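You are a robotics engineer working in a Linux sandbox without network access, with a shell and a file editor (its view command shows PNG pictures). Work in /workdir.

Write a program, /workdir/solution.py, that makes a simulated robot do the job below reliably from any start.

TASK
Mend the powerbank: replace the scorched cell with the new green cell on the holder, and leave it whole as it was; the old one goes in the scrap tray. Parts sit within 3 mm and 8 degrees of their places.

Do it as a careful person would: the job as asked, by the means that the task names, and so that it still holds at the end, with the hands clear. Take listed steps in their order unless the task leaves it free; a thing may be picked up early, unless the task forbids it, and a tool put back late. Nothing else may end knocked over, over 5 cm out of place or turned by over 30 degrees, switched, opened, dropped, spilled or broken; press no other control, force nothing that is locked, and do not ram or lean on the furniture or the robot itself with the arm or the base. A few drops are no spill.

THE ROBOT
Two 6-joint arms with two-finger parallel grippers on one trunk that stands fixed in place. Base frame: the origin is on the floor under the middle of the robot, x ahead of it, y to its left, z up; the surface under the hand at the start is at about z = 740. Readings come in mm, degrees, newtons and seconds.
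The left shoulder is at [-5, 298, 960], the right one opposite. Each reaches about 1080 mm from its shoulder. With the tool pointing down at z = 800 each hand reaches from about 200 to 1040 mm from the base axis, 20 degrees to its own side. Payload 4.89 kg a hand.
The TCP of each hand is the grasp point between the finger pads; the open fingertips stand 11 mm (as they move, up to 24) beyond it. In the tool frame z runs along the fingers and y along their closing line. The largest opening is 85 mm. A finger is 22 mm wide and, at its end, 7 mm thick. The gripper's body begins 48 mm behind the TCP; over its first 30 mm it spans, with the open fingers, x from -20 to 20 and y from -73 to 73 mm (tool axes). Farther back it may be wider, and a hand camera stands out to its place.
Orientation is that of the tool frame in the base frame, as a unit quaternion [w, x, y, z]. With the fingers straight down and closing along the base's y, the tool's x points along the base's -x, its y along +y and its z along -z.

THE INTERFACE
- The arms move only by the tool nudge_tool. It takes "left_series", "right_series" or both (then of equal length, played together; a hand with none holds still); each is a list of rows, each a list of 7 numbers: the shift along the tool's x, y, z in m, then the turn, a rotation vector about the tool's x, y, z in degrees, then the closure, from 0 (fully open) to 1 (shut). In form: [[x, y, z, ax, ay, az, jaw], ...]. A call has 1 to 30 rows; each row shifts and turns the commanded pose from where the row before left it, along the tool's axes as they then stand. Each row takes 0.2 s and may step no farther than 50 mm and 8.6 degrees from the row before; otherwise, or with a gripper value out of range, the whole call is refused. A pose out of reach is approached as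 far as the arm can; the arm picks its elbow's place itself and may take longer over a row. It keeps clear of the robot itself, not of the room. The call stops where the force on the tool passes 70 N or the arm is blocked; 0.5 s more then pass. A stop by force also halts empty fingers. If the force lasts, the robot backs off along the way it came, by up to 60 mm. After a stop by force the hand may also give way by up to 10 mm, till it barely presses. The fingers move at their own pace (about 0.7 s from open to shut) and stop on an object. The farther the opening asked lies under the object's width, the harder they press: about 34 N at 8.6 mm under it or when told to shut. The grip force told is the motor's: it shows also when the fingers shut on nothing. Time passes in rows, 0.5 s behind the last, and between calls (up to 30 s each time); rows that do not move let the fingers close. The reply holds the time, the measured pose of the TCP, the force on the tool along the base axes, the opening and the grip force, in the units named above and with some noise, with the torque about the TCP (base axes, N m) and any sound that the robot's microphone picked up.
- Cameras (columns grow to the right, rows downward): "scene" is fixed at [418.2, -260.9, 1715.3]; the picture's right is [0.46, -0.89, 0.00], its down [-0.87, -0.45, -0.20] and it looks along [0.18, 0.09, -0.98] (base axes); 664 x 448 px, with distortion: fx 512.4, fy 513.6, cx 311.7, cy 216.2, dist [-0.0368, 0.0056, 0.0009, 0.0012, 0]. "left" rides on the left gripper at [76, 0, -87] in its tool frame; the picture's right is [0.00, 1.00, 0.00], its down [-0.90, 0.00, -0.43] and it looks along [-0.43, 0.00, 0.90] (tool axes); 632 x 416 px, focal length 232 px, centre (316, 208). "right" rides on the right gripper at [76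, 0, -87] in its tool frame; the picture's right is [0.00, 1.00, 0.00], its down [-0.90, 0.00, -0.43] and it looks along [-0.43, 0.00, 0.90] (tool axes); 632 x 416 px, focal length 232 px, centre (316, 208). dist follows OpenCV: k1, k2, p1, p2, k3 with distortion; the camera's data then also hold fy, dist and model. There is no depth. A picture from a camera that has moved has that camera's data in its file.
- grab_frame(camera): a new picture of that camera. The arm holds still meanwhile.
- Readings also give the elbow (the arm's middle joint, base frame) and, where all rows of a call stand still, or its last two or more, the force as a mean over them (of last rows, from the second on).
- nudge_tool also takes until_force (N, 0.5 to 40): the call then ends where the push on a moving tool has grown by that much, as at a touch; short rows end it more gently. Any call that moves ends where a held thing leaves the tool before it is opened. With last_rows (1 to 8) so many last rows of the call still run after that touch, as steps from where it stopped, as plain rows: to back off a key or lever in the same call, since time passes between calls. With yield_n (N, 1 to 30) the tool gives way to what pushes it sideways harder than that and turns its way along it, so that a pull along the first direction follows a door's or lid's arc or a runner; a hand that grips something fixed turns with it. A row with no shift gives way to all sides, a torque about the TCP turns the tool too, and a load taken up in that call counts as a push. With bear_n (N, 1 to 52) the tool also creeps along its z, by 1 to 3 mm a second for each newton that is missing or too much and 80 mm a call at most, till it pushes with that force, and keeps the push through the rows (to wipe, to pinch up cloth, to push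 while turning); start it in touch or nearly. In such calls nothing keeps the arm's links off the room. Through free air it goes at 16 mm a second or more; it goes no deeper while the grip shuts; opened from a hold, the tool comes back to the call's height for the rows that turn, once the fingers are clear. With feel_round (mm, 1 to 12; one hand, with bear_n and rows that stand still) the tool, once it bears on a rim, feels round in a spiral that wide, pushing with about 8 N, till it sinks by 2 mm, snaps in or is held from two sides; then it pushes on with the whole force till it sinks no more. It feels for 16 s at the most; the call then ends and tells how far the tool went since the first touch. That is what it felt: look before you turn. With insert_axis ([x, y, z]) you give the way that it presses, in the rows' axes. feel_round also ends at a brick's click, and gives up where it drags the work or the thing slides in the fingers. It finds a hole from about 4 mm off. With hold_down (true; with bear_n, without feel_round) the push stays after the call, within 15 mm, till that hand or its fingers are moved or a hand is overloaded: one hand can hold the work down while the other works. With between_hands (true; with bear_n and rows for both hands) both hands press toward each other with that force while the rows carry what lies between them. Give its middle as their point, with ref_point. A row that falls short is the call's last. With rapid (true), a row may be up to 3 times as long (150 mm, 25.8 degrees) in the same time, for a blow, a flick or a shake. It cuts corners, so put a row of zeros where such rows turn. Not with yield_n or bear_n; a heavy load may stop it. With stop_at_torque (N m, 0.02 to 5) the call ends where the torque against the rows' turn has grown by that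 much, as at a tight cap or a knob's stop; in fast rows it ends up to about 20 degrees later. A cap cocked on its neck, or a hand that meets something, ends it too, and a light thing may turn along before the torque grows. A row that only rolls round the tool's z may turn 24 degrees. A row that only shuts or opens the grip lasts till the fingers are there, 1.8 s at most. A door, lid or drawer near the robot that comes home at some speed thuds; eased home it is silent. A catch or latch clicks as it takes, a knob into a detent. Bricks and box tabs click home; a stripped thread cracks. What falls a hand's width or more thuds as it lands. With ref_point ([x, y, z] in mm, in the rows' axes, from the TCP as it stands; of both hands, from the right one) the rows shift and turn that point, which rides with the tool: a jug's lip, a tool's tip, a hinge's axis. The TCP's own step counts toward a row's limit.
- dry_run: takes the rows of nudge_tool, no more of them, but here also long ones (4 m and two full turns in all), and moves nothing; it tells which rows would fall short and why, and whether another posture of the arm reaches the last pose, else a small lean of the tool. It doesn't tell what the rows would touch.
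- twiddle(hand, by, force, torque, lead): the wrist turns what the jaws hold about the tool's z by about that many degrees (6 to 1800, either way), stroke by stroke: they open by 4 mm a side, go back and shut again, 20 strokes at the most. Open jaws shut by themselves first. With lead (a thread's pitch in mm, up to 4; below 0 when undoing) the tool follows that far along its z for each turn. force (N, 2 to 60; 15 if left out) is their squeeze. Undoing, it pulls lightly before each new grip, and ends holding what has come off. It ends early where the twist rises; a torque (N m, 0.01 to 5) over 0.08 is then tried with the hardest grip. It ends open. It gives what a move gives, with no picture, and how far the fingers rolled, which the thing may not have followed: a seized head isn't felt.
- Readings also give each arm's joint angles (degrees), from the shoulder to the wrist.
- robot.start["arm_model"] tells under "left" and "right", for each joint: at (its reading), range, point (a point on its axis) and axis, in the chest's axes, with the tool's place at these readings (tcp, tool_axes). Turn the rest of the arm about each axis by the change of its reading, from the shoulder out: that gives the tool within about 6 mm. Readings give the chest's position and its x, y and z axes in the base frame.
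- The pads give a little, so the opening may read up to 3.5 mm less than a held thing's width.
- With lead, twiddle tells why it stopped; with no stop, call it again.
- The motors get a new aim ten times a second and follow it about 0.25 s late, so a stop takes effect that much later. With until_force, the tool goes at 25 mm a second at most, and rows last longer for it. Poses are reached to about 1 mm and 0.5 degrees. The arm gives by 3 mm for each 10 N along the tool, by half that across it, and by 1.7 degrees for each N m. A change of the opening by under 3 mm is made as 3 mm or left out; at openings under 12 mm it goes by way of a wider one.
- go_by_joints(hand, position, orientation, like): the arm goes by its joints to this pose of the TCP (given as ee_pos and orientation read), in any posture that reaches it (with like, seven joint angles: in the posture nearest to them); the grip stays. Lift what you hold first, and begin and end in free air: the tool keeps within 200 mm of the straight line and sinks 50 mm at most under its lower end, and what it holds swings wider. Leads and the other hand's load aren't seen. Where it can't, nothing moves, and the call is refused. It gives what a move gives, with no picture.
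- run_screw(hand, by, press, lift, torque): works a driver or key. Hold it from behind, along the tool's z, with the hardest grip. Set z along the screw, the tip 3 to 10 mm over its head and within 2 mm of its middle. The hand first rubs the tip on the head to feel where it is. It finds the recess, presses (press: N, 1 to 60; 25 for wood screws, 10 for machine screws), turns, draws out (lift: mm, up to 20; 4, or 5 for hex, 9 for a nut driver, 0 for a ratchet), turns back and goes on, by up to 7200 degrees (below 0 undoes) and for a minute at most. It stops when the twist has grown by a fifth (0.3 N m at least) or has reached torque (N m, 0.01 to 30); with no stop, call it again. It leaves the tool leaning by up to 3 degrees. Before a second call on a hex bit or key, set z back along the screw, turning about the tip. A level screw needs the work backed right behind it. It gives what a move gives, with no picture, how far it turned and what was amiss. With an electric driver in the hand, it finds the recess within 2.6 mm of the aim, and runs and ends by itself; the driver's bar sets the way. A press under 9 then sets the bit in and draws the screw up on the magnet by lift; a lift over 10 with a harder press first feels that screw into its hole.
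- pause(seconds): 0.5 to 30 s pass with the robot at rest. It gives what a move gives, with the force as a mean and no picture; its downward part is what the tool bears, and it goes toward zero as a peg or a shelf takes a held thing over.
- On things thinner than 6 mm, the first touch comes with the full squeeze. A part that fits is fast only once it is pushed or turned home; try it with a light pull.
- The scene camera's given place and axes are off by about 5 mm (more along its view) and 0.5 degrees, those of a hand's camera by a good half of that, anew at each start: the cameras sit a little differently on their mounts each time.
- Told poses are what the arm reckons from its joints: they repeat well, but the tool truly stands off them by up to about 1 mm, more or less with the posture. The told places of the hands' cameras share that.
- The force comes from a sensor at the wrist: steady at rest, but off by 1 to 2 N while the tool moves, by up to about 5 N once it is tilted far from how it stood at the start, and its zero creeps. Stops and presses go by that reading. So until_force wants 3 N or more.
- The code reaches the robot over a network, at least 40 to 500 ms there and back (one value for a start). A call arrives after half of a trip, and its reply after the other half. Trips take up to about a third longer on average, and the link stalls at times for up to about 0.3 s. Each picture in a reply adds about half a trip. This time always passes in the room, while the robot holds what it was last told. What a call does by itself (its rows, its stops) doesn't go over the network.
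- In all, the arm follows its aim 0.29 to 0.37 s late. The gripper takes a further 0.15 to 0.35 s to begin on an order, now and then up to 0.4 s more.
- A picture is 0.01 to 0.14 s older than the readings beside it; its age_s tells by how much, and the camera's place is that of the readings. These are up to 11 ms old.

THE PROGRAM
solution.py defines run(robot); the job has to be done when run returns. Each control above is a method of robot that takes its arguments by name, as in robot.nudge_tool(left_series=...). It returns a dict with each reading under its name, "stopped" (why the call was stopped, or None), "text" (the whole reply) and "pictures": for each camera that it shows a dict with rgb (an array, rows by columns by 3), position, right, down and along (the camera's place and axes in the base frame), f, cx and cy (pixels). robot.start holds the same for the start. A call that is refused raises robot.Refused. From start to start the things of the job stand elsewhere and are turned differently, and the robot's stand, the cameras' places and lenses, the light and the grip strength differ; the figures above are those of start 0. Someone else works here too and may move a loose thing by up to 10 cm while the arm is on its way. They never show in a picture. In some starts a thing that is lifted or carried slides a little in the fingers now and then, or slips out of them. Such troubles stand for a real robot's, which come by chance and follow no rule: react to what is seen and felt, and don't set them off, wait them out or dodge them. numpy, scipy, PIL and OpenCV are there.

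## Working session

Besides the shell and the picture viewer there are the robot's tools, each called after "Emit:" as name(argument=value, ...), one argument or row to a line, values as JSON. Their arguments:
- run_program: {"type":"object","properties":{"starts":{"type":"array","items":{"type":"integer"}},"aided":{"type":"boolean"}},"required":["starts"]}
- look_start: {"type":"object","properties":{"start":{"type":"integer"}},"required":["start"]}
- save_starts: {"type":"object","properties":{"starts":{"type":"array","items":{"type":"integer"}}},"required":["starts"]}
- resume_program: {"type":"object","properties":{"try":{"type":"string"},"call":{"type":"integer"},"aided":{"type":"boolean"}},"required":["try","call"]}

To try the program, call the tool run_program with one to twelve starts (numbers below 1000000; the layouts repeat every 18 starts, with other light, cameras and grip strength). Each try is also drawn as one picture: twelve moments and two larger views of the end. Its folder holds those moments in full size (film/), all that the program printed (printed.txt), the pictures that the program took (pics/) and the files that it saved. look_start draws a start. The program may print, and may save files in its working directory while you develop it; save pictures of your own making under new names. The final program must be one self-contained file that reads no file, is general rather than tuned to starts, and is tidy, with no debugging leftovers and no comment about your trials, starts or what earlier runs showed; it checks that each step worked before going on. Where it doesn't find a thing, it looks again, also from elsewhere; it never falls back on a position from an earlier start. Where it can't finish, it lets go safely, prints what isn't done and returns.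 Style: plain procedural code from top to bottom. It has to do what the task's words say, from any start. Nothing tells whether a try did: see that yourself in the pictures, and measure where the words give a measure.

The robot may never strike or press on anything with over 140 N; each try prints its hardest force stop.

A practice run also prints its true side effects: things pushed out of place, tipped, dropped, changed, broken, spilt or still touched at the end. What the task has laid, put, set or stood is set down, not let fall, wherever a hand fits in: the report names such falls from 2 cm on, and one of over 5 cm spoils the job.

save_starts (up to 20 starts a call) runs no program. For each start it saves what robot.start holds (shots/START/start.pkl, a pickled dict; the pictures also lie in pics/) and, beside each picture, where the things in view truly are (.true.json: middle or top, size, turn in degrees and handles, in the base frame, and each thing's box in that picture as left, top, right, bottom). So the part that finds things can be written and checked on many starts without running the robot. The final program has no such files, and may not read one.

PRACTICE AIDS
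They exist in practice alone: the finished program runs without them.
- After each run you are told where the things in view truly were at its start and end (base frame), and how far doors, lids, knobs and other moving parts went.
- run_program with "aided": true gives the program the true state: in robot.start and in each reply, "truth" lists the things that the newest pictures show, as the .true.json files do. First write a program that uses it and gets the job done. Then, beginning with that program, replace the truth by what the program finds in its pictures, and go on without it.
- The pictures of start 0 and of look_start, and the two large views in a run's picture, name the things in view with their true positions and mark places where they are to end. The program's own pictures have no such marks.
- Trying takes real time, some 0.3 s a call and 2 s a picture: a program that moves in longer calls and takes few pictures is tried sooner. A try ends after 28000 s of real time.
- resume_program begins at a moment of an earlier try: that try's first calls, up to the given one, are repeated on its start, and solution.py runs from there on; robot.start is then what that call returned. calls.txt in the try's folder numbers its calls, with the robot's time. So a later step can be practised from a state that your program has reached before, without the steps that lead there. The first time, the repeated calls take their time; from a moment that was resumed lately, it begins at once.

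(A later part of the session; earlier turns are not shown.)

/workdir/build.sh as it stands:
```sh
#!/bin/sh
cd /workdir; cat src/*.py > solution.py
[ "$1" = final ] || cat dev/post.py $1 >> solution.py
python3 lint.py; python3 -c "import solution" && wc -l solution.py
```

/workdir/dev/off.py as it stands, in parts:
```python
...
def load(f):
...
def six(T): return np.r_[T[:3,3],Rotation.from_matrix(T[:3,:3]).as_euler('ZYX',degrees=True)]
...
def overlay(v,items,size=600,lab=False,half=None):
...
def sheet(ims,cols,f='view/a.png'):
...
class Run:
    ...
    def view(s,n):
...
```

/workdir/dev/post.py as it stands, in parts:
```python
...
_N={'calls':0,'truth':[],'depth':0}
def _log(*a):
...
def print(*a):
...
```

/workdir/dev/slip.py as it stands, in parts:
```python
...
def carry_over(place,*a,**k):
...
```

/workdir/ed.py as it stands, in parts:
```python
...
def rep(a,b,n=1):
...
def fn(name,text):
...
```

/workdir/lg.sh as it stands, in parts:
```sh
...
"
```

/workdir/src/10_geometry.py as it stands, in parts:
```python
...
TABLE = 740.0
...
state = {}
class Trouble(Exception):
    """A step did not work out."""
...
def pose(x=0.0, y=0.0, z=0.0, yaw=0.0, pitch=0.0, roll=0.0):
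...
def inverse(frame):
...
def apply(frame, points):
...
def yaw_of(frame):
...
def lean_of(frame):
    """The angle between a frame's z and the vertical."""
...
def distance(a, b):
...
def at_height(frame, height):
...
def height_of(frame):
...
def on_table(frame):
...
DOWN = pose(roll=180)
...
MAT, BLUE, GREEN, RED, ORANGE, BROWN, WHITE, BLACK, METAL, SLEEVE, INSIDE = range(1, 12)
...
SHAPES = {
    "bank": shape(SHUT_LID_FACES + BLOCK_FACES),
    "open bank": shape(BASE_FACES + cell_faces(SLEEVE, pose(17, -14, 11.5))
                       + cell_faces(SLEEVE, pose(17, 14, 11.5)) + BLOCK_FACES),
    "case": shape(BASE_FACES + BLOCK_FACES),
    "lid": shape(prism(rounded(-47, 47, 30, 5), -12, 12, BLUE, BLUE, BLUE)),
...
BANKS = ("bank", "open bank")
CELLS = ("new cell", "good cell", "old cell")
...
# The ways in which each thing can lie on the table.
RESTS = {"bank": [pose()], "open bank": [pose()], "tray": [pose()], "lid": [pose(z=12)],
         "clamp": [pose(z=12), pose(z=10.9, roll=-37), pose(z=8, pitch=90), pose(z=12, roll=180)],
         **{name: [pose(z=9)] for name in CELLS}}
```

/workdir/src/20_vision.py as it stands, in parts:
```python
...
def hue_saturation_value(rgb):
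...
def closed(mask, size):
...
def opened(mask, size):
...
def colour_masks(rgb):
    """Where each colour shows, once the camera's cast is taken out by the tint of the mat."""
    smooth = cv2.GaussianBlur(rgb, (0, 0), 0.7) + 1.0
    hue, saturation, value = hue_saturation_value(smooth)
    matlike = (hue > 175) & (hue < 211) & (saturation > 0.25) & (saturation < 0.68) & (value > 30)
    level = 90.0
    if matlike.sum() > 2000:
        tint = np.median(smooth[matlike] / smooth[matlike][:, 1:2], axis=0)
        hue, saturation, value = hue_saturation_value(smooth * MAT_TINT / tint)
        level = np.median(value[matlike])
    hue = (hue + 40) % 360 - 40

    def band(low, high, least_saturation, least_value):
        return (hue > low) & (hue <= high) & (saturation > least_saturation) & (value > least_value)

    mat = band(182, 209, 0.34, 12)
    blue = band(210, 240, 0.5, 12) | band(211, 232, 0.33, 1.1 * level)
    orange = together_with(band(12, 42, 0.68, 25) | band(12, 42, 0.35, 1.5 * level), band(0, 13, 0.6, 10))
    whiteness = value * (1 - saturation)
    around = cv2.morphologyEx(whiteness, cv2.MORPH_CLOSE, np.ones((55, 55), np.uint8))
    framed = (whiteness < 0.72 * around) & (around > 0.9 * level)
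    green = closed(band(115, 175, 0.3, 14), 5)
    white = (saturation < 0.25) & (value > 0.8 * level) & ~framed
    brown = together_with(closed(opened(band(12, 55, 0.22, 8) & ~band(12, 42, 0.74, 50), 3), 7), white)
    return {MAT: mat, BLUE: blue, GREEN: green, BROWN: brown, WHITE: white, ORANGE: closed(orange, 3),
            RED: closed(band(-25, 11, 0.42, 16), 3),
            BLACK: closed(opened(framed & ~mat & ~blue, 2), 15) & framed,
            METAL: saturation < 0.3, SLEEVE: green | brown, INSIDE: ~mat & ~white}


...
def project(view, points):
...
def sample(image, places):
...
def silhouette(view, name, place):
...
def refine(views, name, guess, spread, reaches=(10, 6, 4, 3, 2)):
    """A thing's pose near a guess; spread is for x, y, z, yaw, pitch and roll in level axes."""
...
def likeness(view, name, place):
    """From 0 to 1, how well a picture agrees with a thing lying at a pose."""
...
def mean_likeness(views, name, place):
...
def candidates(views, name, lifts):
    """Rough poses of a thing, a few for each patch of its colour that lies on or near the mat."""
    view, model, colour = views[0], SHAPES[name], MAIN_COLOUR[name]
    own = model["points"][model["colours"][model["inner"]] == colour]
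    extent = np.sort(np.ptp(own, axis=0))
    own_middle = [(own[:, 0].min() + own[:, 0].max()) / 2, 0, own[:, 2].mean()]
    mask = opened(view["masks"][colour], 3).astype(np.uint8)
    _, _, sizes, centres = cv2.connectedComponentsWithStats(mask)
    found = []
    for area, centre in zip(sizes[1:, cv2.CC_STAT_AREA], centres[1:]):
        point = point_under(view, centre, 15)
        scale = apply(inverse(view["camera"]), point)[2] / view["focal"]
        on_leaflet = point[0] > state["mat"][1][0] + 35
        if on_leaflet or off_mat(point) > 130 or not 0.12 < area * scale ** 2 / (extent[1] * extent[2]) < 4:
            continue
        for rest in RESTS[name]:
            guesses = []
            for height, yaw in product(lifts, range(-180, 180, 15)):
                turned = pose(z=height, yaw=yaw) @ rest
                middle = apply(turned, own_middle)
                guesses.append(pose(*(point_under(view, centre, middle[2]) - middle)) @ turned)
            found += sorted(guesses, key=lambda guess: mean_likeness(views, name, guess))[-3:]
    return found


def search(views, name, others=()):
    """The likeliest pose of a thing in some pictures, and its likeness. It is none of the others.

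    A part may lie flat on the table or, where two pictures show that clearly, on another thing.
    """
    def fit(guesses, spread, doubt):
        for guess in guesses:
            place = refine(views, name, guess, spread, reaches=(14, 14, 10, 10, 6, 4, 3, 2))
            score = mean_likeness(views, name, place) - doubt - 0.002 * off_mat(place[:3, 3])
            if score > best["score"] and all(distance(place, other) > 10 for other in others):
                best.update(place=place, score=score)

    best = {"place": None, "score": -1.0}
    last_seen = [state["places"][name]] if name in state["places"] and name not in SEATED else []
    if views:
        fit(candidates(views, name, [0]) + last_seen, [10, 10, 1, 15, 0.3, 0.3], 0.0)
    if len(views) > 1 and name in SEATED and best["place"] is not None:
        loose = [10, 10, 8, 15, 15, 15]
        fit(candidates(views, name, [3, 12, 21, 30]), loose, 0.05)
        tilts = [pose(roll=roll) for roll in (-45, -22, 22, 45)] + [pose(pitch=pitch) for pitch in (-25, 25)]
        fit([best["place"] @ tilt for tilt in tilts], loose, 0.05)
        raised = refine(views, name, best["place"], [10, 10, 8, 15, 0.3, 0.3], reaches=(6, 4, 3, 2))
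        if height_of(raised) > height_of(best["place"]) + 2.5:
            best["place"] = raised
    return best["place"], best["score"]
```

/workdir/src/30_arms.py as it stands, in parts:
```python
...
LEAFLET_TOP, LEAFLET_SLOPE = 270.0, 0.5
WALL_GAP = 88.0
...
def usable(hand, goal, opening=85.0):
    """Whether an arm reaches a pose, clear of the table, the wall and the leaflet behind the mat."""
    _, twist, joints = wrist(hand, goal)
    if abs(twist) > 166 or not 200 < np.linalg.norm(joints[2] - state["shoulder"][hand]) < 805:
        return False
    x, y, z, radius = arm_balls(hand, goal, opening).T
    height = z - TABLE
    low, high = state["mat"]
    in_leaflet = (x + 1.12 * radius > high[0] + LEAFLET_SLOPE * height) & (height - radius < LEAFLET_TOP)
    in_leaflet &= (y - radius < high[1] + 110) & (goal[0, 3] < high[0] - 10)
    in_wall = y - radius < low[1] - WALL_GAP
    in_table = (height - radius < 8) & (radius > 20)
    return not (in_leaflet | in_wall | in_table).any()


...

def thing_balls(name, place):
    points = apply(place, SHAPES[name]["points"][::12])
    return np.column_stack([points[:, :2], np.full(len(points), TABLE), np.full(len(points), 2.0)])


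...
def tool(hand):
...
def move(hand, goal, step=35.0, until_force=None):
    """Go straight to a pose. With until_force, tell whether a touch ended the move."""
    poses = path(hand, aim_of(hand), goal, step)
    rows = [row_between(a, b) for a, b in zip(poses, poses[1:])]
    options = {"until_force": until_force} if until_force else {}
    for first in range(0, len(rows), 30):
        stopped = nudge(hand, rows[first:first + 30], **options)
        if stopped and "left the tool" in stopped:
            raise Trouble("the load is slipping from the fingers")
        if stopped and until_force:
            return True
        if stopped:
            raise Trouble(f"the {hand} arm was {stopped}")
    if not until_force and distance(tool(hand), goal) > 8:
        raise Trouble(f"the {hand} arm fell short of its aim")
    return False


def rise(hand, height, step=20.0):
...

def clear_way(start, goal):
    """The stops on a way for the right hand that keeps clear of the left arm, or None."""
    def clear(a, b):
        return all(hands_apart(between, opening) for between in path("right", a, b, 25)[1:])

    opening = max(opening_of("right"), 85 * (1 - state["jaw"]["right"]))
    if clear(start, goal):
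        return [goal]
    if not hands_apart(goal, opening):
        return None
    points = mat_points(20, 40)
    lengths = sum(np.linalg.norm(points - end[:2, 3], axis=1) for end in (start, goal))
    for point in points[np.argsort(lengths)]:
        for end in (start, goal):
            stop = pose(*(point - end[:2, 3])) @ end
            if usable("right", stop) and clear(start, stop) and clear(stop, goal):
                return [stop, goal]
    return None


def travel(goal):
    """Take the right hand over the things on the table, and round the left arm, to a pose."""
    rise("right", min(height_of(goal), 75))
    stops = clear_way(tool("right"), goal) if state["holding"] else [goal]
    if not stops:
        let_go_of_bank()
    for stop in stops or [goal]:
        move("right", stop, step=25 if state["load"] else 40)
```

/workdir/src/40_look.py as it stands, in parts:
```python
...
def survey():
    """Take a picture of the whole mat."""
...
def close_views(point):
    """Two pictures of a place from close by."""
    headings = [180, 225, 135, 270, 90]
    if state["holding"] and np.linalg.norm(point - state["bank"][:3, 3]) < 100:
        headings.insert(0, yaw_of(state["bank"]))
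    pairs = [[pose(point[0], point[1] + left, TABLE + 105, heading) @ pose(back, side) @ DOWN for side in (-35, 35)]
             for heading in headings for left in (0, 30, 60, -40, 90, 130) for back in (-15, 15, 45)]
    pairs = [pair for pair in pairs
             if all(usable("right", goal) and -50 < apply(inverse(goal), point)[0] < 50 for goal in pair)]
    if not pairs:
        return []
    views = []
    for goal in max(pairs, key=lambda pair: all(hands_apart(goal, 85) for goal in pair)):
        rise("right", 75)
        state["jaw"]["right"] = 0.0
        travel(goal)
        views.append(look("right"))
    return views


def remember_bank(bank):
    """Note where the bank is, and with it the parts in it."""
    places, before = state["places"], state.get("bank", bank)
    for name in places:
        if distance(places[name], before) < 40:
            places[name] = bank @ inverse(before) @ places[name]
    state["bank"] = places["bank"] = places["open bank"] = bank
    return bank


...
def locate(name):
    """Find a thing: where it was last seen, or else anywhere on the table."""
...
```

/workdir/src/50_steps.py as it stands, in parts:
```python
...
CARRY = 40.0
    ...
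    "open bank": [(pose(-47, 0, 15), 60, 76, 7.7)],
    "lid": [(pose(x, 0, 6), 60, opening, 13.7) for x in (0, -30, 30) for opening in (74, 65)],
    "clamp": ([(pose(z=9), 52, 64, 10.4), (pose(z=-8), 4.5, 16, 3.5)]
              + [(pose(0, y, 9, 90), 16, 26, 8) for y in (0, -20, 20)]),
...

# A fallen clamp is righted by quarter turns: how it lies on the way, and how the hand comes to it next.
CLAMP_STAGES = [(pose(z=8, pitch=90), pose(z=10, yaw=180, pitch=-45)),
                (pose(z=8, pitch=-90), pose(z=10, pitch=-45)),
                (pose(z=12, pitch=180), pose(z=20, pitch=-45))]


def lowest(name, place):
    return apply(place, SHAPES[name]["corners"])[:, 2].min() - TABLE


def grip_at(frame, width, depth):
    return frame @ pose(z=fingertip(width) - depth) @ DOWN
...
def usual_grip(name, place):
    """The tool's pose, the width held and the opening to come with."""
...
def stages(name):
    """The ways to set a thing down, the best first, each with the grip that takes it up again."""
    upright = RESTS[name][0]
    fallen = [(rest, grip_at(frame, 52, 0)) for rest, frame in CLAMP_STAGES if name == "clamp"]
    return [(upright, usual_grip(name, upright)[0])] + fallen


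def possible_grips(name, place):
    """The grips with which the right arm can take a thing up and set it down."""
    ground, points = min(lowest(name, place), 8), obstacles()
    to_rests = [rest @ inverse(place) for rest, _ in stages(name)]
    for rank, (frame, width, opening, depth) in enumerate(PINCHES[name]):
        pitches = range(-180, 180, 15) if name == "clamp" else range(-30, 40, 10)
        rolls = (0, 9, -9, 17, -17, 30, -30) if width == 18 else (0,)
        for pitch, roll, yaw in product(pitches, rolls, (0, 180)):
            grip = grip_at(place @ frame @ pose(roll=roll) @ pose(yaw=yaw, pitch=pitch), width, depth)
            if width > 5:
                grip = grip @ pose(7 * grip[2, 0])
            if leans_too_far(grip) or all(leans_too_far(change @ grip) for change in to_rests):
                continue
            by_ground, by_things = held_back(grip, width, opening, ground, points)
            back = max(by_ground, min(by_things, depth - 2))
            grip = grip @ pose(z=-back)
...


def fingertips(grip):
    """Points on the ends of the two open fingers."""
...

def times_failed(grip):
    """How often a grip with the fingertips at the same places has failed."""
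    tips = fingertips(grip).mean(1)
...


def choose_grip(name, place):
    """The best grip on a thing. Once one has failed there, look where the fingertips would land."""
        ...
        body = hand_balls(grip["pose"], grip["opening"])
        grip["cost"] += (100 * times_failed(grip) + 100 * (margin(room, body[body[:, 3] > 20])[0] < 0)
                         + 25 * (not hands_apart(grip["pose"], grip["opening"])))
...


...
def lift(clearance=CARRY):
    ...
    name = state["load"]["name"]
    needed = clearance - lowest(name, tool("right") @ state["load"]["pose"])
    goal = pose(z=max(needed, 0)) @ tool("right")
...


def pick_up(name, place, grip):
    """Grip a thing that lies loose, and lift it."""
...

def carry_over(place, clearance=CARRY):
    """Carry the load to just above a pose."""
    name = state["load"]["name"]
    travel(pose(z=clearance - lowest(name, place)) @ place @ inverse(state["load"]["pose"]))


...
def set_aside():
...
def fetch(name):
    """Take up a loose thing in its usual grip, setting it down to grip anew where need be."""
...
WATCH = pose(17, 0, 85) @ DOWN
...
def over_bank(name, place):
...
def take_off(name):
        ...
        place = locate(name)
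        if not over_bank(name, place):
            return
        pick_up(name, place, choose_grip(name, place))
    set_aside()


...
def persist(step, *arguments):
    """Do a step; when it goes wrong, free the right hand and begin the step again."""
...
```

```bash
cd /workdir && cp -r src bak/src_b && python3 - <<'E'
from ed import *
rep('''RESTS = {"bank": [pose()], "open bank": [pose()], "tray": [pose()], "lid": [pose(z=12)],
''','''RESTS = {"bank": [pose()], "open bank": [pose()], "tray": [pose()],
         "lid": [pose(z=12), pose(z=30, roll=90), pose(z=47, pitch=90)],
''')
rep('''        on_leaflet = point[0] > state["mat"][1][0] + 35
''','''        on_leaflet = point[0] > state["mat"][1][0] + (115 if name in CELLS else 35)
''')
rep('''def search(views, name, others=()):
    """The likeliest pose of a thing in some pictures, and its likeness. It is none of the others.
''','''def within_cell(place, cell):
    x, y, z = (inverse(cell) @ place)[:3, 3]
    return abs(x) < 45 and np.hypot(y, z) < 12


def search(views, name, others=()):
    """The likeliest pose of a thing in some pictures, and its likeness. It is none of the other cells.
''')
rep('all(distance(place, other) > 10 for other in others)','not any(within_cell(place, other) for other in others)')
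rep('''    in_leaflet = (x + 1.12 * radius > high[0] + LEAFLET_SLOPE * height) & (height - radius < LEAFLET_TOP)
    in_leaflet &= (y - radius < high[1] + 110) & (goal[0, 3] < high[0] - 10)
    in_wall = y - radius < low[1] - WALL_GAP
    in_table = (height - radius < 8) & (radius > 20)
    return not (in_leaflet | in_wall | in_table).any()
''','''    foot = max(high[0], goal[0, 3] + 10)
    in_leaflet = x + 1.12 * radius > foot + LEAFLET_SLOPE * height
    in_leaflet &= (height - radius < LEAFLET_TOP) & (y - radius < high[1] + 110)
    in_wall = y - radius < low[1] - WALL_GAP
    in_table = height - radius < 8
    return not (in_wall | ((in_leaflet | in_table) & (radius > 20))).any()
''')
rep('''        if stopped and "left the tool" in stopped:
            raise Trouble("the load is slipping from the fingers")
''','''        if stopped and "left the tool" in stopped:
            if state["load"]:
                raise Trouble("the load is slipping from the fingers")
            return move(hand, goal, step, until_force)
''')
rep('''def clear_way(start, goal):''','''def headroom():
    """The height at which the right hand passes over all that is known to stand on the table."""
    held = state["load"] and state["load"]["name"]
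    return 45 + max([30] + [heights(name, place).max() for name, place in state["places"].items() if name != held])


def clear_way(start, goal):''')
rep('''    rise("right", min(height_of(goal), 75))''','''    rise("right", min(height_of(goal), headroom()))''')
rep('step=25 if state["load"] else 40','step=14 if state["load"] else 40')
rep('''def lowest(name, place):
    return apply(place, SHAPES[name]["corners"])[:, 2].min() - TABLE


''','')
rep('''def thing_balls(name, place):''','''def heights(name, place):
    """How high over the table the corners of a thing are."""
    return apply(place, SHAPES[name]["corners"])[:, 2] - TABLE


def thing_balls(name, place):''')
rep('min(lowest(name, place), 8)','min(heights(name, place).min(), 8)')
rep('''clearance - lowest(name, tool("right") @ state["load"]["pose"])''','''clearance - heights(name, tool("right") @ state["load"]["pose"]).min()''')
rep('''def carry_over(place, clearance=CARRY):''','''def carry_over(place):''')
rep('pose(z=clearance - lowest(name, place))','pose(z=CARRY - heights(name, place).min())')
rep('''    pairs = [[pose(point[0], point[1] + left, TABLE + 105, heading) @ pose(back, side) @ DOWN for side in (-35, 35)]
''','''    height = max(105, headroom())
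    pairs = [[pose(point[0], point[1] + left, TABLE + height, heading) @ pose(back, side) @ DOWN for side in (-35, 35)]
''')
rep('''        rise("right", 75)
        state["jaw"]["right"] = 0.0
        travel(goal)
''','''        travel_open(goal)
''')
rep('''    rise("right", 75)
    state["jaw"]["right"] = 0.0
    travel(at_height(before, max(height_of(before), 75)))
''','''    travel_open(at_height(before, max(height_of(before), headroom())))
''')
rep('''    rise("right", 75)
    state["jaw"]["right"] = 0.0
    travel(state["bank"] @ WATCH)
''','''    travel_open(state["bank"] @ WATCH)
''')
rep('''        move("right", stop, step=14 if state["load"] else 40)
''','''        move("right", stop, step=14 if state["load"] else 40)


def travel_open(goal):
    """Travel with the empty right hand, opening it so that its camera sees more."""
    rise("right", headroom())
    state["jaw"]["right"] = 0.0
    travel(goal)
''')
fn('remember','''def lid_way_up(views, place, before):
    """The lid's outline is the same upside down: tell its hollow side by the shade inside the rim."""
    eyes = [(inverse(place) @ view["camera"])[:3, 3] for view in views]
    slants = np.array([eye[2] / np.linalg.norm(eye) for eye in eyes])
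    best = np.argmax(np.abs(slants))
    rim, inside = (project(views[best], apply(place, [[(x, y, 12 * np.sign(slants[best])) for x, y in ring(inset)]]))
                   for inset in (1.5, 7))
    blue, shades = views[best]["masks"][BLUE], views[best]["rgb"][..., 2] + 1
    seen = (sample(blue, rim) > 0.5) & (sample(blue, inside) > 0.5)
    if abs(slants[best]) < 0.15 or seen.sum() < 10:
        turned = before[:3, 2] @ place[:3, 2] < 0
    else:
        hollow = np.median(sample(shades, inside)[seen] / sample(shades, rim)[seen]) < 0.78
        turned = hollow == (slants[best] > 0)
    return place @ DOWN if turned else place


def remember(name, place):
    """Note where a thing is. The lid and the clamp look the same both ways round: keep their way."""
    if name in BANKS:
        return remember_bank(on_table(place))
    before = state["places"].get(name, place)
    if name == "lid":
        place = lid_way_up(state["close"], place, before)
    length = {"lid": 0, "clamp": 1}.get(name)
    if length is not None and before[:3, length] @ place[:3, length] < 0:
        place = place @ pose(yaw=180)
    state["places"][name] = place
    return place
''')
rep('''def lid_way_up(''','''def ring(inset):
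    """Places round the lid's broad side, so far in from its edge."""
    return [place for side, share in product((-1, 1), np.linspace(-0.7, 0.7, 10))
            for place in ((47 * share, side * (30 - inset)), (side * (47 - inset), 30 * share))]


def lid_way_up(''')
rep('''    "lid": [(pose(x, 0, 6), 60, opening, 13.7) for x in (0, -30, 30) for opening in (74, 65)],
''','''    "lid": ([(pose(x, 0, 6), 60, opening, 13.7) for x in (0, -30, 30) for opening in (74, 65)]
            + [(pose(), 60, 74, 9), (pose(y=18, roll=-90), 24, 38, 9), (pose(y=-18, roll=90), 24, 38, 9)]),
''')
rep('''# A fallen clamp is righted by quarter turns: how it lies on the way, and how the hand comes to it next.
CLAMP_STAGES = [(pose(z=8, pitch=90), pose(z=10, yaw=180, pitch=-45)),
                (pose(z=8, pitch=-90), pose(z=10, pitch=-45)),
                (pose(z=12, pitch=180), pose(z=20, pitch=-45))]
''','''# A fallen part is righted by quarter turns: how it lies on the way, and how the hand comes to it next.
STAGES = {"lid": [(pose(z=47, pitch=90), pose(z=47, yaw=180, pitch=-45)),
                  (pose(z=47, pitch=-90), pose(z=47, pitch=-45))],
          "clamp": [(pose(z=8, pitch=90), pose(z=10, yaw=180, pitch=-45)),
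                    (pose(z=8, pitch=-90), pose(z=10, pitch=-45)),
                    (pose(z=12, pitch=180), pose(z=20, pitch=-45))]}
''')
rep('''    upright = RESTS[name][0]
    fallen = [(rest, grip_at(frame, 52, 0)) for rest, frame in CLAMP_STAGES if name == "clamp"]
    return [(upright, usual_grip(name, upright)[0])] + fallen
''','''    upright = RESTS[name][0]
    grip, width, _ = usual_grip(name, upright)
    return [(upright, grip)] + [(rest, grip_at(frame, width, 0)) for rest, frame in STAGES.get(name, [])]
''')
rep('if name == "clamp" else range(-30, 40, 10)','if name in STAGES else range(-30, 40, 10)')
fn('times_failed','''def past_failures(grip):
    """A count of the failed grips that had their fingertips at the same places or, in part, near them."""
    tips = fingertips(grip).mean(1)
    gaps = np.array([min(np.abs(tips - failed[::way]).max() for way in (1, -1)) for failed in state["failed"]])
    return (gaps < 2.2).sum() + 0.25 * (gaps < 25).sum()
''')
rep('100 * times_failed(grip)','100 * past_failures(grip)')
rep('''        if not over_bank(name, place):
            return
        pick_up(name, place, choose_grip(name, place))
    set_aside()''','''        if not over_bank(name, place) and heights(name, place).max() < CARRY:
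            return
        fetch(name)
    set_aside()''')
E
./build.sh; cat dev/post.py | head -80
```

```text
1577 solution.py


# ======== DEV LOGGING ========
import warnings as _w; _w.filterwarnings("ignore",message="Gimbal")
import builtins as _b, time as _time, pickle as _pk, traceback as _tb, os as _os
_N={'calls':0,'truth':[],'depth':0}
def _log(*a):
    with open('log.txt','a') as f: _b.print(' '*_N['depth']+' '.join(str(x) for x in a),file=f)
def print(*a):
    _log('PRINT',*a)
    if 'Trying' not in a[0]: _b.print('[%d]'%_N['calls'],a[0][:70])
def _six(T): return '('+' '.join('%.1f'%v for v in np.r_[T[:3,3],Rotation.from_matrix(T[:3,:3]).as_euler('ZYX',degrees=True)])+')'
def _f(x):
    if isinstance(x,np.ndarray): return _six(x) if x.shape==(4,4) else str(np.round(x,1).tolist()) if x.size<12 else 'arr'
    if isinstance(x,dict) and 'cost' in x: return 'G%s w%s o%s c%.0f'%(_six(x['pose']@DOWN),x['width'],x['opening'],x['cost'])
    if isinstance(x,dict): return 'v%s'%x.get('n','')
    if isinstance(x,(list,tuple)): return '['+','.join(_f(v) for v in x)+']'
    if isinstance(x,float): return '%.2f'%x
    return getattr(x,'__name__',str(x))
class _Robot:
    def __init__(s,r): s.r=r; s.start=r.start; s.Refused=r.Refused
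    def __getattr__(s,n):
        def g(**k):
            r=getattr(s.r,n)(**k); _N['calls']+=1
            if n=='grab_frame':
                _N['truth']=[t for t in r.get('truth') or [] if 'centre' in t and ('cell' in t['name'] or t['name'] in('powerbank','powerbank lid','scrap tray'))]
                _log('#%d pic'%_N['calls'],k['camera'],*['%s%s %d %d;'%(t['name'].replace('powerbank','pb').replace(' ','')[:7],[int(v) for v in t['centre']],t['yaw'],t['tilt']) for t in _N['truth']])
            else:
                h='left' if 'left_series' in k else 'right'
                w,x,y,z=r[h+'_orientation']; T=pose(*r[h+'_ee_pos']); T[:3,:3]=Rotation.from_quat([x,y,z,w]).as_matrix()
                _log('#%d'%_N['calls'],r['t'],h[0],_six(T@DOWN),'F',r[h+'_ft_force'],'w',r[h+'_gripper_width'],r[h+'_gripper_force'],*[l.replace('the force on the tool changed by as much as was asked; the commanded pose now lies on the row\'s line, as far along as the tool got','TOUCH')[:260] for l in r['text'].split('\n') if not l.startswith(('left_','right_','chest','t:')) and 'joints allow' not in l])
            return r
        return g
_os_dump=[]
def _wrap(n,enter):
    f=globals()[n]
    def g(*a,**k):
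        if enter: _log('>',n,*[_f(x) for x in a])
        _N['depth']+=1; t=_time.process_time()
        try: r=f(*a,**k)
        finally: _N['depth']-=1
        if n=='look': r['n']=_N['calls']
        elif r is not None or not enter: _log('=',n,*([] if enter else [_f(x) for x in a if not isinstance(x,np.ndarray)]),'->',_f(r),'%.1fs'%(_time.process_time()-t) if _time.process_time()-t>1 else '')
        if n in('calibrate','hold_bank','find_mat'): _log('  state',*[k+_f(state[k]) for k in('mat','bank') if k in state],*[h+_f(m) for h,m in state['mount'].items()])
        return r
    g.__name__=n; globals()[n]=g
for _n in 'persist find_mat calibrate locate hold_bank make_room shift_bank pick_up pull_out set_aside set_down fetch press_home let_go_of_bank empty_hand in_hand sits still_there tray_below'.split(): _wrap(_n,True)
for _n in 'look search choose_spot choose_grip'.split(): _wrap(_n,False)
_refine=refine
def refine(views,name,guess,*a,**k):
    import sys
    r=_refine(views,name,guess,*a,**k)
    if sys._getframe(1).f_code.co_name not in('search','fit','<listcomp>') and sys._getframe(1).f_code.co_name!='in_hand': _log('~ refine',name,_f(views),'d',_six(inverse(guess)@r),'like',*['%.2f'%likeness(v,name,r) for v in views])
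    return r
_run=run
def run(robot):
    try: _run(_Robot(robot))
    except Exception: _log(_tb.format_exc()); raise
    finally: _pk.dump({k:v for k,v in state.items() if k not in('robot','reply','survey')},open('state.pkl','wb'))

_ml=mean_likeness
def mean_likeness(v,n,p):
    import sys
    r=_ml(v,n,p); f=sys._getframe(1)
    if 'in_hand' in (f.f_code.co_name,f.f_back.f_code.co_name):
        _os_dump.append(r)
        if len(_os_dump)==18: _log('~ held',n,'like %.2f max %.2f'%(_os_dump[0],max(_os_dump))); _os_dump.clear()
    return r
```

```bash
cd /workdir && python3 - <<'E'
from ed import *
rep('''def ring(inset):
    """Places round the lid's broad side, so far in from its edge."""
    return [place for side, share in product((-1, 1), np.linspace(-0.7, 0.7, 10))
            for place in ((47 * share, side * (30 - inset)), (side * (47 - inset), 30 * share))]


''','')
fn('lid_way_up','''def lid_way_up(views, place, before):
    """The lid's outline is the same upside down: tell its hollow side by the shade inside the rim."""
    eyes = [(inverse(place) @ view["camera"])[:3, 3] for view in views]
    slant, view = max(zip([eye[2] / np.linalg.norm(eye) for eye in eyes], views), key=lambda pair: abs(pair[0]))
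    edge = SHAPES["lid"]["points"]
    edge = edge[None, edge[:, 2] == np.copysign(12, slant)]
    rim, inside = (project(view, apply(place, edge * [1 - inset / 47, 1 - inset / 30, 1])) for inset in (1.5, 7))
    blue, shades = view["masks"][BLUE], view["rgb"][..., 2] + 1
    seen = (sample(blue, rim) > 0.5) & (sample(blue, inside) > 0.5)
    if abs(slant) < 0.15 or seen.sum() < 20:
        turned = before[:3, 2] @ place[:3, 2] < 0
    else:
        hollow = np.median(sample(shades, inside)[seen] / sample(shades, rim)[seen]) < 0.78
        turned = hollow == (slant > 0)
    return place @ DOWN if turned else place
''')
E
./build.sh; cat > t8.py <<'E'
exec(open('dev/off.py').read())
_m=np.median; last=[None]
def med(a,*b,**k):
    r=_m(a,*b,**k); last[0]=r; return r
np.median=med
out=[]
for d in sorted(glob.glob('runs/01[3-9]_*')):
    r,s=map(int,re.findall(r'\d+',d)); R=Run(r,s)
    for l in R.lines:
        m=re.search(r'= search \[v(\d+),v(\d+)\] lid \[.*-> \[\((.*?)\),([-\d.]+)',l)
        if not m or float(m[4])<0.7: continue
        V=[R.view(int(m[k])) for k in(1,2)]; P=pose(*map(float,m[3].split()))
        t=time.process_time(); Q,sc=search(V,'lid'); t=time.process_time()-t
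        W=lid_way_up(V,Q,P)
        out.append('%d/%d:%s %.2f lean%.0f d%.1f s%.2f t%.0f'%(r,s,m[2],last[0],lean_of(W),distance(P,Q),sc,t))
print('; '.join(out))
E
python3 t8.py
```

```text
1571 solution.py
13/5:153 1.01 lean0 d0.2 s0.97 t1; 13/6:156 1.01 lean0 d0.6 s0.93 t1; 13/7:170 1.00 lean0 d0.2 s0.96 t1; 13/8:171 1.00 lean0 d0.5 s0.89 t1; 14/11:155 1.00 lean0 d0.2 s0.99 t1; 14/12:170 1.00 lean0 d0.1 s0.95 t1; 14/13:170 1.02 lean0 d0.6 s0.96 t1; 14/9:174 1.01 lean0 d0.2 s0.90 t1; 15/10:171 1.02 lean0 d0.0 s0.94 t1; 15/14:223 1.00 lean0 d0.1 s0.80 t1; 15/15:168 1.00 lean0 d0.0 s0.93 t1; 15/16:168 1.00 lean0 d0.1 s0.95 t1; 16/18:56 1.00 lean29 d2.7 s0.91 t1; 16/18:71 1.01 lean26 d0.1 s0.92 t1; 16/18:92 1.00 lean0 d0.1 s0.99 t1; 16/20:56 1.00 lean0 d0.1 s0.97 t1; 16/20:60 1.01 lean0 d0.1 s0.98 t1; 16/21:56 1.01 lean0 d0.0 s0.97 t1; 18/18:56 0.99 lean27 d0.0 s0.90 t1; 18/18:77 1.02 lean0 d0.0 s0.99 t1; 18/21:57 1.01 lean0 d0.1 s0.96 t1; 18/23:262 1.02 lean0 d0.1 s0.92 t1; 18/23:280 1.01 lean13 d0.1 s0.91 t1; 18/23:298 1.01 lean27 d0.0 s0.88 t1; 19/19:71 1.00 lean27 d0.0 s0.90 t1; 19/19:92 1.01 lean0 d0.0 s0.94 t1; 19/19:592 1.01 lean0 d0.1 s0.92 t1; 19/19:612 1.00 lean0 d0.1 s0.98 t1; 19/19:630 1.02 lean0 d0.1 s0.82 t1; 19/19:634 1.01 lean0 d0.0 s0.85 t1; 19/19:652 1.02 lean13 d0.0 s0.87 t1; 19/22:71 0.39 lean180 d0.0 s0.91 t1; 19/24:56 1.00 lean0 d0.0 s0.99 t1; 19/24:247 1.01 lean0 d0.1 s0.99 t1; 19/24:265 1.01 lean31 d0.0 s0.90 t1; 19/24:269 1.01 lean31 d0.1 s0.91 t1; 19/24:287 1.02 lean36 d0.0 s0.90 t1; 19/26:525 1.00 lean0 d0.0 s0.96 t1; 19/26:543 1.00 lean0 d0.0 s0.84 t1; 19/26:547 1.00 lean0 d0.1 s0.86 t1; 19/26:567 1.01 lean0 d0.0 s0.92 t1
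```

```bash
cd /workdir && cat > dev/flip.py <<'E'

# ======== DEV: lid turned over or laid on its side ========
_stages=stages
def _lay(rests):
    global stages
    stages=lambda n:[(r,pose(z=110)@DOWN) for r in rests]
    try:
        p=locate('lid'); g=choose_grip('lid',p); survey(); pick_up('lid',p,g); set_aside()
    finally: stages=_stages
def find_scorched_side():
    END=[pose(z=47,pitch=90),pose(z=47,pitch=-90)]
    for k,r in enumerate(([pose(z=12,roll=180)],[pose(z=30,roll=90),pose(z=30,roll=-90)])):
        if k<_N.setdefault('k',0): continue
        _N['k']=k+1
        _log('PRINT scenario',k); _lay(END); _lay(r)
        p=state['places']['lid']; state['places']['lid']=pose(p[0,3],p[1,3],TABLE+52,yaw_of(state['bank']))
        _log('PRINT laid',k); rise('right',110)
        persist(fetch,'lid'); set_aside()
_take_off=take_off; _put_in=put_in
def take_off(n):
    if n=='lid': _take_off(n)
def put_in(n):
    if n=='lid': _put_in(n)
def scrap_old_cell(): pass
E
./build.sh dev/flip.py
```

```text
1595 solution.py
```

Emit:
run_program(
  starts=[22,0],
  aided=true,
)

```text
start 22: the program ran to its end; ended at 453 s after 249 calls; force stops 0; side effects: none; picture: runs/020_start22/film.png
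truly, at the start (base frame, mm): powerbank middle [788.0, -145.0, 755.0], turned -128.0 degrees; green cell middle [625.0, -452.0, 749.0], turned -79.0 degrees; powerbank lid middle [777.0, -158.0, 758.0], turned -128.0 degrees; scrap tray top [807.0, -380.0, 743.0], turned 104.0 degrees; black charger box middle [655.0, 140.0, 753.0], turned -96.0 degrees; holder middle [611.0, -277.0, 747.0], turned -85.0 degrees; brown mailer right inner wall middle [665.0, 241.0, 741.0], turned to 0.0 degrees (shut 90.0, open 0.0); orange cable box middle [775.0, 140.0, 749.0], turned -96.0 degrees; brown mailer right wall top middle [665.0, 275.0, 741.0], turned to 0.0 degrees (shut 90.0, open 0.0); brown mailer right front ear middle [576.0, 319.0, 741.0], turned to -0.0 degrees (shut 90.0, open 0.0); brown mailer right outer wall middle [665.0, 310.0, 741.0], turned to -0.0 degrees (shut 90.0, open 0.0); brown mailer right back ear middle [754.0, 319.0, 741.0], turned to -0.0 degrees (shut 90.0, open 0.0); scrap tray middle [807.0, -380.0, 754.0], turned -76.0 degrees; brown mailer right lid wing middle [845.0, 330.0, 741.0], turned to 0.0 degrees (shut 90.0, open 0.0); brown mailer front wall middle [575.0, 440.0, 741.0], turned to 0.0 degrees (shut 90.0, open 0.0); brown mailer middle [665.0, 440.0, 741.0], turned -90.0 degrees
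truly, at the end (base frame, mm): powerbank middle [787.0, -145.0, 755.0], turned -128.0 degrees; green cell middle [625.0, -452.0, 749.0], turned -79.0 degrees; powerbank lid middle [777.0, -158.0, 758.0], turned -128.0 degrees; scrap tray top [807.0, -380.0, 743.0], turned 104.0 degrees; scrap tray middle [807.0, -380.0, 754.0], turned -76.0 degrees; holder middle [611.0, -277.0, 747.0], turned -85.0 degrees; powerbank leaflet middle [1050.0, -260.0, 873.0], turned -97.0 degrees; orange cable box middle [775.0, 140.0, 749.0], turned -96.0 degrees
truly, parts that move: brown mailer right inner wall turns from 90 (shut) to 0 (open) degrees: 0 at the start, 0 to 0 on the way, 0 at the end; brown mailer right wall top turns from 90 (shut) to 0 (open) degrees: 0 at the start, 0 to 0 on the way, 0 at the end; brown mailer right front ear turns from 90 (shut) to 0 (open) degrees: -0 at the start, -0 to -0 on the way, -0 at the end; brown mailer right outer wall turns from 90 (shut) to 0 (open) degrees: -0 at the start, -0 to -0 on the way, -0 at the end; brown mailer right back ear turns from 90 (shut) to 0 (open) degrees: -0 at the start, -0 to -0 on the way, -0 at the end; brown mailer right lid wing turns from 90 (shut) to 0 (open) degrees: 0 at the start, 0 to 0 on the way, 0 at the end; brown mailer front wall turns from 90 (shut) to 0 (open) degrees: 0 at the start, 0 to 0 on the way, 0 at the end; brown mailer left front ear turns from 90 (shut) to 0 (open) degrees: -0 at the start, -0 to -0 on the way, -0 at the end
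[248] The powerbank is mended.

start 0: the program ran to its end; ended at 440 s after 237 calls; force stops 0; side effects: none; picture: runs/020_start0/film.png
truly, at the start (base frame, mm): powerbank middle [500.0, -126.0, 755.0], turned -74.0 degrees; green cell middle [661.0, -405.0, 749.0], turned 96.0 degrees; powerbank lid middle [504.0, -142.0, 758.0], turned -74.0 degrees; scrap tray top [697.0, -275.0, 743.0], turned -178.0 degrees; black charger box middle [505.0, 140.0, 753.0], turned -96.0 degrees; holder middle [507.0, -272.0, 747.0], turned -93.0 degrees; orange cable box middle [625.0, 140.0, 749.0], turned -96.0 degrees; brown mailer right inner wall middle [515.0, 241.0, 741.0], turned to 0.0 degrees (shut 90.0, open 0.0); brown mailer right wall top middle [515.0, 275.0, 741.0], turned to 0.0 degrees (shut 90.0, open 0.0); scrap tray middle [697.0, -275.0, 754.0], turned 2.0 degrees; brown mailer right outer wall middle [515.0, 310.0, 741.0], turned to -0.0 degrees (shut 90.0, open 0.0); brown mailer right back ear middle [604.0, 319.0, 741.0], turned to -0.0 degrees (shut 90.0, open 0.0)
truly, at the end (base frame, mm): powerbank middle [499.0, -127.0, 755.0], turned -73.0 degrees; green cell middle [661.0, -405.0, 749.0], turned 96.0 degrees; powerbank lid middle [504.0, -143.0, 758.0], turned -73.0 degrees; scrap tray top [697.0, -275.0, 743.0], turned -178.0 degrees; holder middle [507.0, -272.0, 747.0], turned -93.0 degrees; brown mailer right inner wall middle [515.0, 241.0, 741.0], turned to 0.0 degrees (shut 90.0, open 0.0); black charger box middle [505.0, 140.0, 753.0], turned -96.0 degrees; brown mailer right wall top middle [515.0, 275.0, 741.0], turned to 0.0 degrees (shut 90.0, open 0.0); scrap tray middle [697.0, -275.0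, 754.0], turned 2.0 degrees; brown mailer right outer wall middle [515.0, 310.0, 741.0], turned to -0.0 degrees (shut 90.0, open 0.0); brown mailer right front ear middle [426.0, 319.0, 741.0], turned to -0.0 degrees (shut 90.0, open 0.0); brown mailer right back ear middle [604.0, 319.0, 741.0], turned to -0.0 degrees (shut 90.0, open 0.0); orange cable box middle [625.0, 140.0, 749.0], turned -96.0 degrees; brown mailer front wall middle [425.0, 440.0, 741.0], turned to 0.0 degrees (shut 90.0, open 0.0); brown mailer middle [515.0, 440.0, 741.0], turned -90.0 degrees; brown mailer right lid wing middle [695.0, 330.0, 741.0], turned to 0.0 degrees (shut 90.0, open 0.0)
truly, parts that move: brown mailer right inner wall turns from 90 (shut) to 0 (open) degrees: 0 at the start, 0 to 0 on the way, 0 at the end; brown mailer right wall top turns from 90 (shut) to 0 (open) degrees: 0 at the start, 0 to 0 on the way, 0 at the end; brown mailer right outer wall turns from 90 (shut) to 0 (open) degrees: -0 at the start, -0 to -0 on the way, -0 at the end; brown mailer right back ear turns from 90 (shut) to 0 (open) degrees: -0 at the start, -0 to -0 on the way, -0 at the end; brown mailer right front ear turns from 90 (shut) to 0 (open) degrees: -0 at the start, -0 to -0 on the way, -0 at the end; brown mailer front wall turns from 90 (shut) to 0 (open) degrees: 0 at the start, 0 to 0 on the way, 0 at the end; brown mailer right lid wing turns from 90 (shut) to 0 (open) degrees: 0 at the start, 0 to 0 on the way, 0 at the end; brown mailer back wall turns from 90 (shut) to 0 (open) degrees: -0 at the start, -0 to -0 on the way, -0 at the end
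[236] The powerbank is mended.
```

```bash
cd /workdir && python3 tr.py 020; for s in 22 0; do ./lg.sh 20 $s 45 300 'pblid' | grep -E 'PRINT|search.*lid|pick_up|choose_spot|snap|pic right' | awk '/pic right/{p=$0;next} /search/{print $0, "|", p; next}{print}' | sed 's/= search//; s/pic right pblid//; s/> pick_up lid ([^)]*)/pick/' | cut -c1-130; done
```

```text
020/0 L; 48:scenario 0; 78:lid MOVED; 80:scenario 1; L; 123:laid 1; L; L; 236:OK; L
020/22 L; 63:scenario 0; 93:lid MOVED; 95:scenario 1; 134:laid 1; L; 248:OK; L
= choose_spot lid -> (675.5 -114.5 752 -104.5 0 0.0)
PRINT scenario 0
 [v66,v68] lid [] -> [(674.5 -114.4 751.9 75.5 0 0),0.95] | #68 [675 -114 752] -105 0
pick G(674.5 -114.4 765 75.5 -45 0) w60 o74 c50
= choose_spot lid -> (667.5 -178.5 787 -104.5 -90 0.0)
 [v87,v89] lid [] -> [(667.3 -178.8 787.4 -123.7 89.9 160.3),0.94] | #89 [668 -178 787] 76 90
pick G(668.7 -173 794.4 -104 44.9 0) w60 o74 c135
PRINT Trying again: the lid is no longer where it was.
PRINT scenario 1
 [v97,v99] lid [] -> [(667.5 -178.8 787.5 -120.1 89.9 163.8),0.92] | #99 [668 -178 787] 76 90
pick G(668.9 -173 794.5 -103.9 -45.1 0) w60 o74 c45
= choose_spot lid -> (683.5 -170.5 787 -104.5 -90 0.0)
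 [v117,v119] lid [] -> [(683.1 -170.1 787 -116.5 89.9 -12.5),0.93] | #119 [684 -170 787] 75 90
pick G(707.2 -176.1 800.9 165.9 -45 0.1) w24 o38 c87
= choose_spot lid -> (707.5 -130.5 770 -104.5 0 90.0)
PRINT laid 1
 [v137,v139] lid [] -> [(707.6 -130.7 769.7 75.4 0 90.1),0.89] | #139 [708 -131 770] -105 90
pick G(705.9 -137.3 801.6 -104.7 45 -0.1) w24 o38 c87
= choose_spot lid -> (683.5 -170.5 787 -104.5 -90 0.0)
 [v157,v159] lid [] -> [(683.2 -171.7 787.2 -87.7 89.9 15.8),0.92] | #159 [684 -171 787] 76 90
pick G(684.6 -165.8 794.2 -103.6 -45.1 0.0) w60 o74 c45
= choose_spot lid -> (675.5 -90.5 752 -134.5 0 0.0)
 [v178,v180] lid [] -> [(675.7 -91.1 752.1 -134 0 0.1),0.95] | #180 [676 -91 752] -134 0
pick G(675.7 -91.1 763 -134 0 0.1) w60 o74 c0
= choose_spot lid -> (651.5 -58.5 752 -104.5 0 0.0)
 [v196,v198] lid [] -> [(651.7 -58.3 752 -104.5 0 0.0),0.94] | #198 [652 -58 752] -105 0
pick G(651.7 -58.3 763 -104.5 0 0.0) w60 o74 c0
#216 r (781.4 -162.2 768.8 -104.7 -0.1 -0.1) F [-4.7 -3.9 23.1] w 60 37.6 heard: snap
PRINT The powerbank is mended.
PRINT scenario 0
 [v51,v53] lid [] -> [(609 -84.5 752.1 106.3 0 0.0),0.89] | #53 [609 -85 752] -74 0
pick G(609 -84.5 765.1 106.3 -45 0.1) w60 o74 c50
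= choose_spot lid -> (608.5 -116.5 787 -73.7 -90 0.0)
 [v72,v74] lid [] -> [(607.9 -116.9 787.6 -152.5 89.7 -79.2),0.93] 1.1s | #74 [608 -117 787] 106 90
pick G(606.2 -111.2 794.6 -73.6 44.9 -0.4) w60 o74 c135
PRINT Trying again: the lid is no longer where it was.
PRINT scenario 1
 [v82,v84] lid [] -> [(608 -116.8 787.4 -154.8 89.8 -81.5),0.93] | #84 [608 -117 787] 106 90
pick G(606.3 -111 794.4 -73.1 -45 -0.3) w60 o74 c45
= choose_spot lid -> (592.5 -92.5 787 -73.7 -90 0.0)
 [v102,v104] lid [] -> [(592.8 -92.9 787.3 -165.7 89.8 -91.9),0.92] | #104 [593 -93 787] 106 90
pick G(569 -99.8 801.3 -163.8 44.8 0) w24 o38 c98
= choose_spot lid -> (584.5 -124.5 770 -73.7 0 -90.0)
PRINT laid 1
 [v126,v128] lid [] -> [(576 -127.2 770.1 107.1 0 90.5),0.91] | #128 [576 -128 770] -73 90
pick G(574.2 -120.5 802 -72.4 -45 -0.6) w24 o38 c93
= choose_spot lid -> (592.5 -92.5 787 -73.7 90 0.0)
 [v146,v148] lid [] -> [(591.8 -91.7 786.9 137.9 89.9 -149.5),0.92] | #148 [592 -92 787] 107 90
pick G(593.6 -97.5 793.9 -72.7 45.1 -0.1) w60 o74 c45
= choose_spot lid -> (632.5 -100.5 752 -73.7 0 0.0)
 [v166,v168] lid [] -> [(633 -98.1 752 -72.6 0.1 0),0.86] | #168 [633 -99 752] -73 0
pick G(633 -98.1 763 -72.6 0.1 0) w60 o74 c0
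= choose_spot lid -> (664.5 -124.5 752 -73.7 0 0.0)
 [v201,v203] lid [] -> [(664.3 -124.1 752.3 106.5 0 0.1),0.84] | #203 [664 -125 752] -73 0
pick G(664.3 -124.1 763.3 -73.5 0 -0.1) w60 o74 c0
#220 r (504.8 -142.6 769.7 -73.2 0.3 0.0) F [-3.2 -1.7 17.4] w 59.9 33.2 heard: snap
PRINT The powerbank is mended.
```

```bash
cd /workdir && ./lg.sh 20 22 90 93 pblid; ./lg.sh 20 0 75 78 pblid; cat > t8.py <<'E'
exec(open('dev/off.py').read())
ims=[]
for r,s,n,P in ((20,22,93,pose(667.3,-178.8,787.4,-123.7,89.9,160.3)),(20,0,78,pose(607.9,-116.9,787.6,-152.5,89.7,-79.2))):
    R=Run(r,s); v=R.view(n); ims+=[overlay(v,[('lid',P)],320,half=130),overlay(v,[('lid',P)],320,lab=True,half=130)]
sheet(ims,4)
E
python3 t8.py
```

```text
#90 r (707.1 -247.6 1049.4 -180 0.3 0.2) F [0.2 0.5 -0.2] w 85.3 0.1
#91 pic right pblid[668 -178 787] 76 90
> pick_up lid (667.3 -178.8 787.4 56.3 -89.9 -160.3) G(668.7 -173 794.4 -104 44.9 0) w60 o74 c135
#92 r (664.7 -189.6 879.9 -104.2 44.8 -0.3) F [-0.9 -0.7 0.2] w 85.3 0.1
#93 pic right pblid[668 -178 787] 76 90
~ refine lid [v93] d (0 0.4 -0.2 0 0 -0.8) like 0.45
PRINT Trying again: the lid is no longer where it was.
> empty_hand
#75 r (553.1 -249.1 1050.3 -179.9 0.1 0.0) F [0.2 0.1 -0.5] w 85.1 0.0
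#76 pic right pblid[608 -117 787] 106 90
> pick_up lid (607.9 -116.9 787.6 27.5 -89.7 -100.8) G(606.2 -111.2 794.6 -73.6 44.9 -0.4) w60 o74 c135
#77 r (611.2 -127.2 879.8 -74.1 44.6 -0.9) F [0.5 -1.3 -0.4] w 85.1 0.1
#78 pic right pblid[608 -117 787] 106 90
~ refine lid [v78] d (0 -0.6 -0.5 0 0 -0.1) like 0.30
PRINT Trying again: the lid is no longer where it was.
> empty_hand
```

View /workdir/view/a.png

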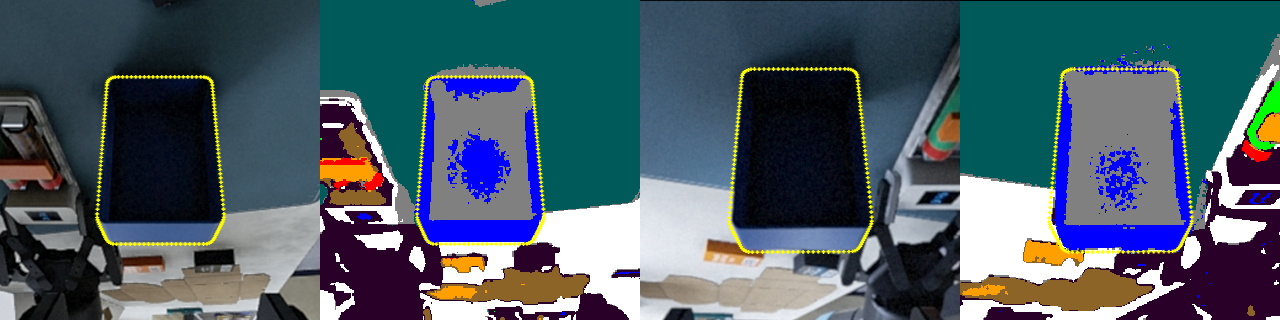

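```bash
cd /workdir && cat > t8.py <<'E'
exec(open('dev/off.py').read())
for r,s,n,P in ((20,22,93,pose(667.3,-178.8,787.4,-123.7,89.9,160.3)),(20,0,78,pose(607.9,-116.9,787.6,-152.5,89.7,-79.2))):
    R=Run(r,s); v=R.view(n); sil=ndimage.binary_erosion(silhouette(v,'lid',P),iterations=4)
    sm=cv2.GaussianBlur(v['rgb'],(0,0),2)+1; h,sa,va=hue_saturation_value(sm)
    for nm,m in (('in',sil&~v['masks'][BLUE]),('dark elsewhere',~ndimage.binary_dilation(sil,iterations=8)&(va<16))):
        print(nm,m.sum(),np.median(v['rgb'][m],0),*[np.percentile(x[m],[2,20,50,80,98]) for x in (h,sa,va)])
E
python3 t8.py
```

```text
in 6700 [1. 3. 7.] [216.02 222.51 225.55 227.96 232.02] [0.49 0.63 0.71 0.77 0.82] [ 3.42  5.47  8.17 11.02 13.18]
dark elsewhere 45454 [2. 2. 2.] [ 20.76 133.91 202.82 242.87 338.79] [0.02 0.05 0.1  0.16 0.41] [ 1.87  2.55  3.26  6.68 14.95]
in 9846 [1. 2. 7.] [215.58 223.94 227.65 230.48 234.98] [0.43 0.59 0.69 0.76 0.82] [ 3.21  5.37  8.17 11.28 13.97]
dark elsewhere 34767 [3. 3. 3.] [ 18.22 171.26 217.17 240.13 332.62] [0.03 0.09 0.17 0.28 0.5 ] [ 2.35  3.41  4.64  7.35 15.18]
```

```bash
cd /workdir && cat > t8.py <<'E'
exec(open('dev/off.py').read())
out=[]
for r,s,n,P in ((20,22,93,pose(667.3,-178.8,787.4,-123.7,89.9,160.3)),(20,0,78,pose(607.9,-116.9,787.6,-152.5,89.7,-79.2))):
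    R=Run(r,s); print('%.2f'%likeness(R.view(n),'lid',P))
for d in sorted(glob.glob('runs/01[3-9]_*')):
    r,s=map(int,re.findall(r'\d+',d)); R=Run(r,s)
    for i,l in enumerate(R.lines):
        if '~ held lid' in l:
            n=int(re.search(r'#(\d+)',R.lines[i-1])[1]); P=R.tool[n]@pose(*map(float,re.search(r'\((.*?)\)',R.lines[i+1])[1].split()))
            V=[R.view(n-1),R.view(n)]; Q=refine(V,'lid',P,[6,1,6,1.5,10,1.5],reaches=(12,8,5,3,2,2))
            out.append(np.r_[r,s,n,six(inverse(P)@Q),mean_likeness(V,'lid',Q)])
np.save(sys.argv[1],out)
E
python3 t8.py /tmp/a.npy; python3 - <<'E'
from ed import *
rep('''    blue = band(210, 240, 0.5, 12) | band(211, 232, 0.33, 1.1 * level)
''','''    blue_in_shade = opened(closed(band(213, 250, 0.5, 2) & (value < 16), 3), 7)
    blue = band(210, 240, 0.5, 12) | band(211, 232, 0.33, 1.1 * level) | blue_in_shade
''')
E
python3 t8.py /tmp/b.npy; python3 -c "
import numpy as np
a,b=np.load('/tmp/a.npy'),np.load('/tmp/b.npy'); print(len(a),np.abs(a-b).max(0).round(2))"
```

```text
0.44
0.27
0.88
0.70
40 [0.   0.   0.   0.03 0.03 0.01 0.04 0.02 0.05 0.03]
```

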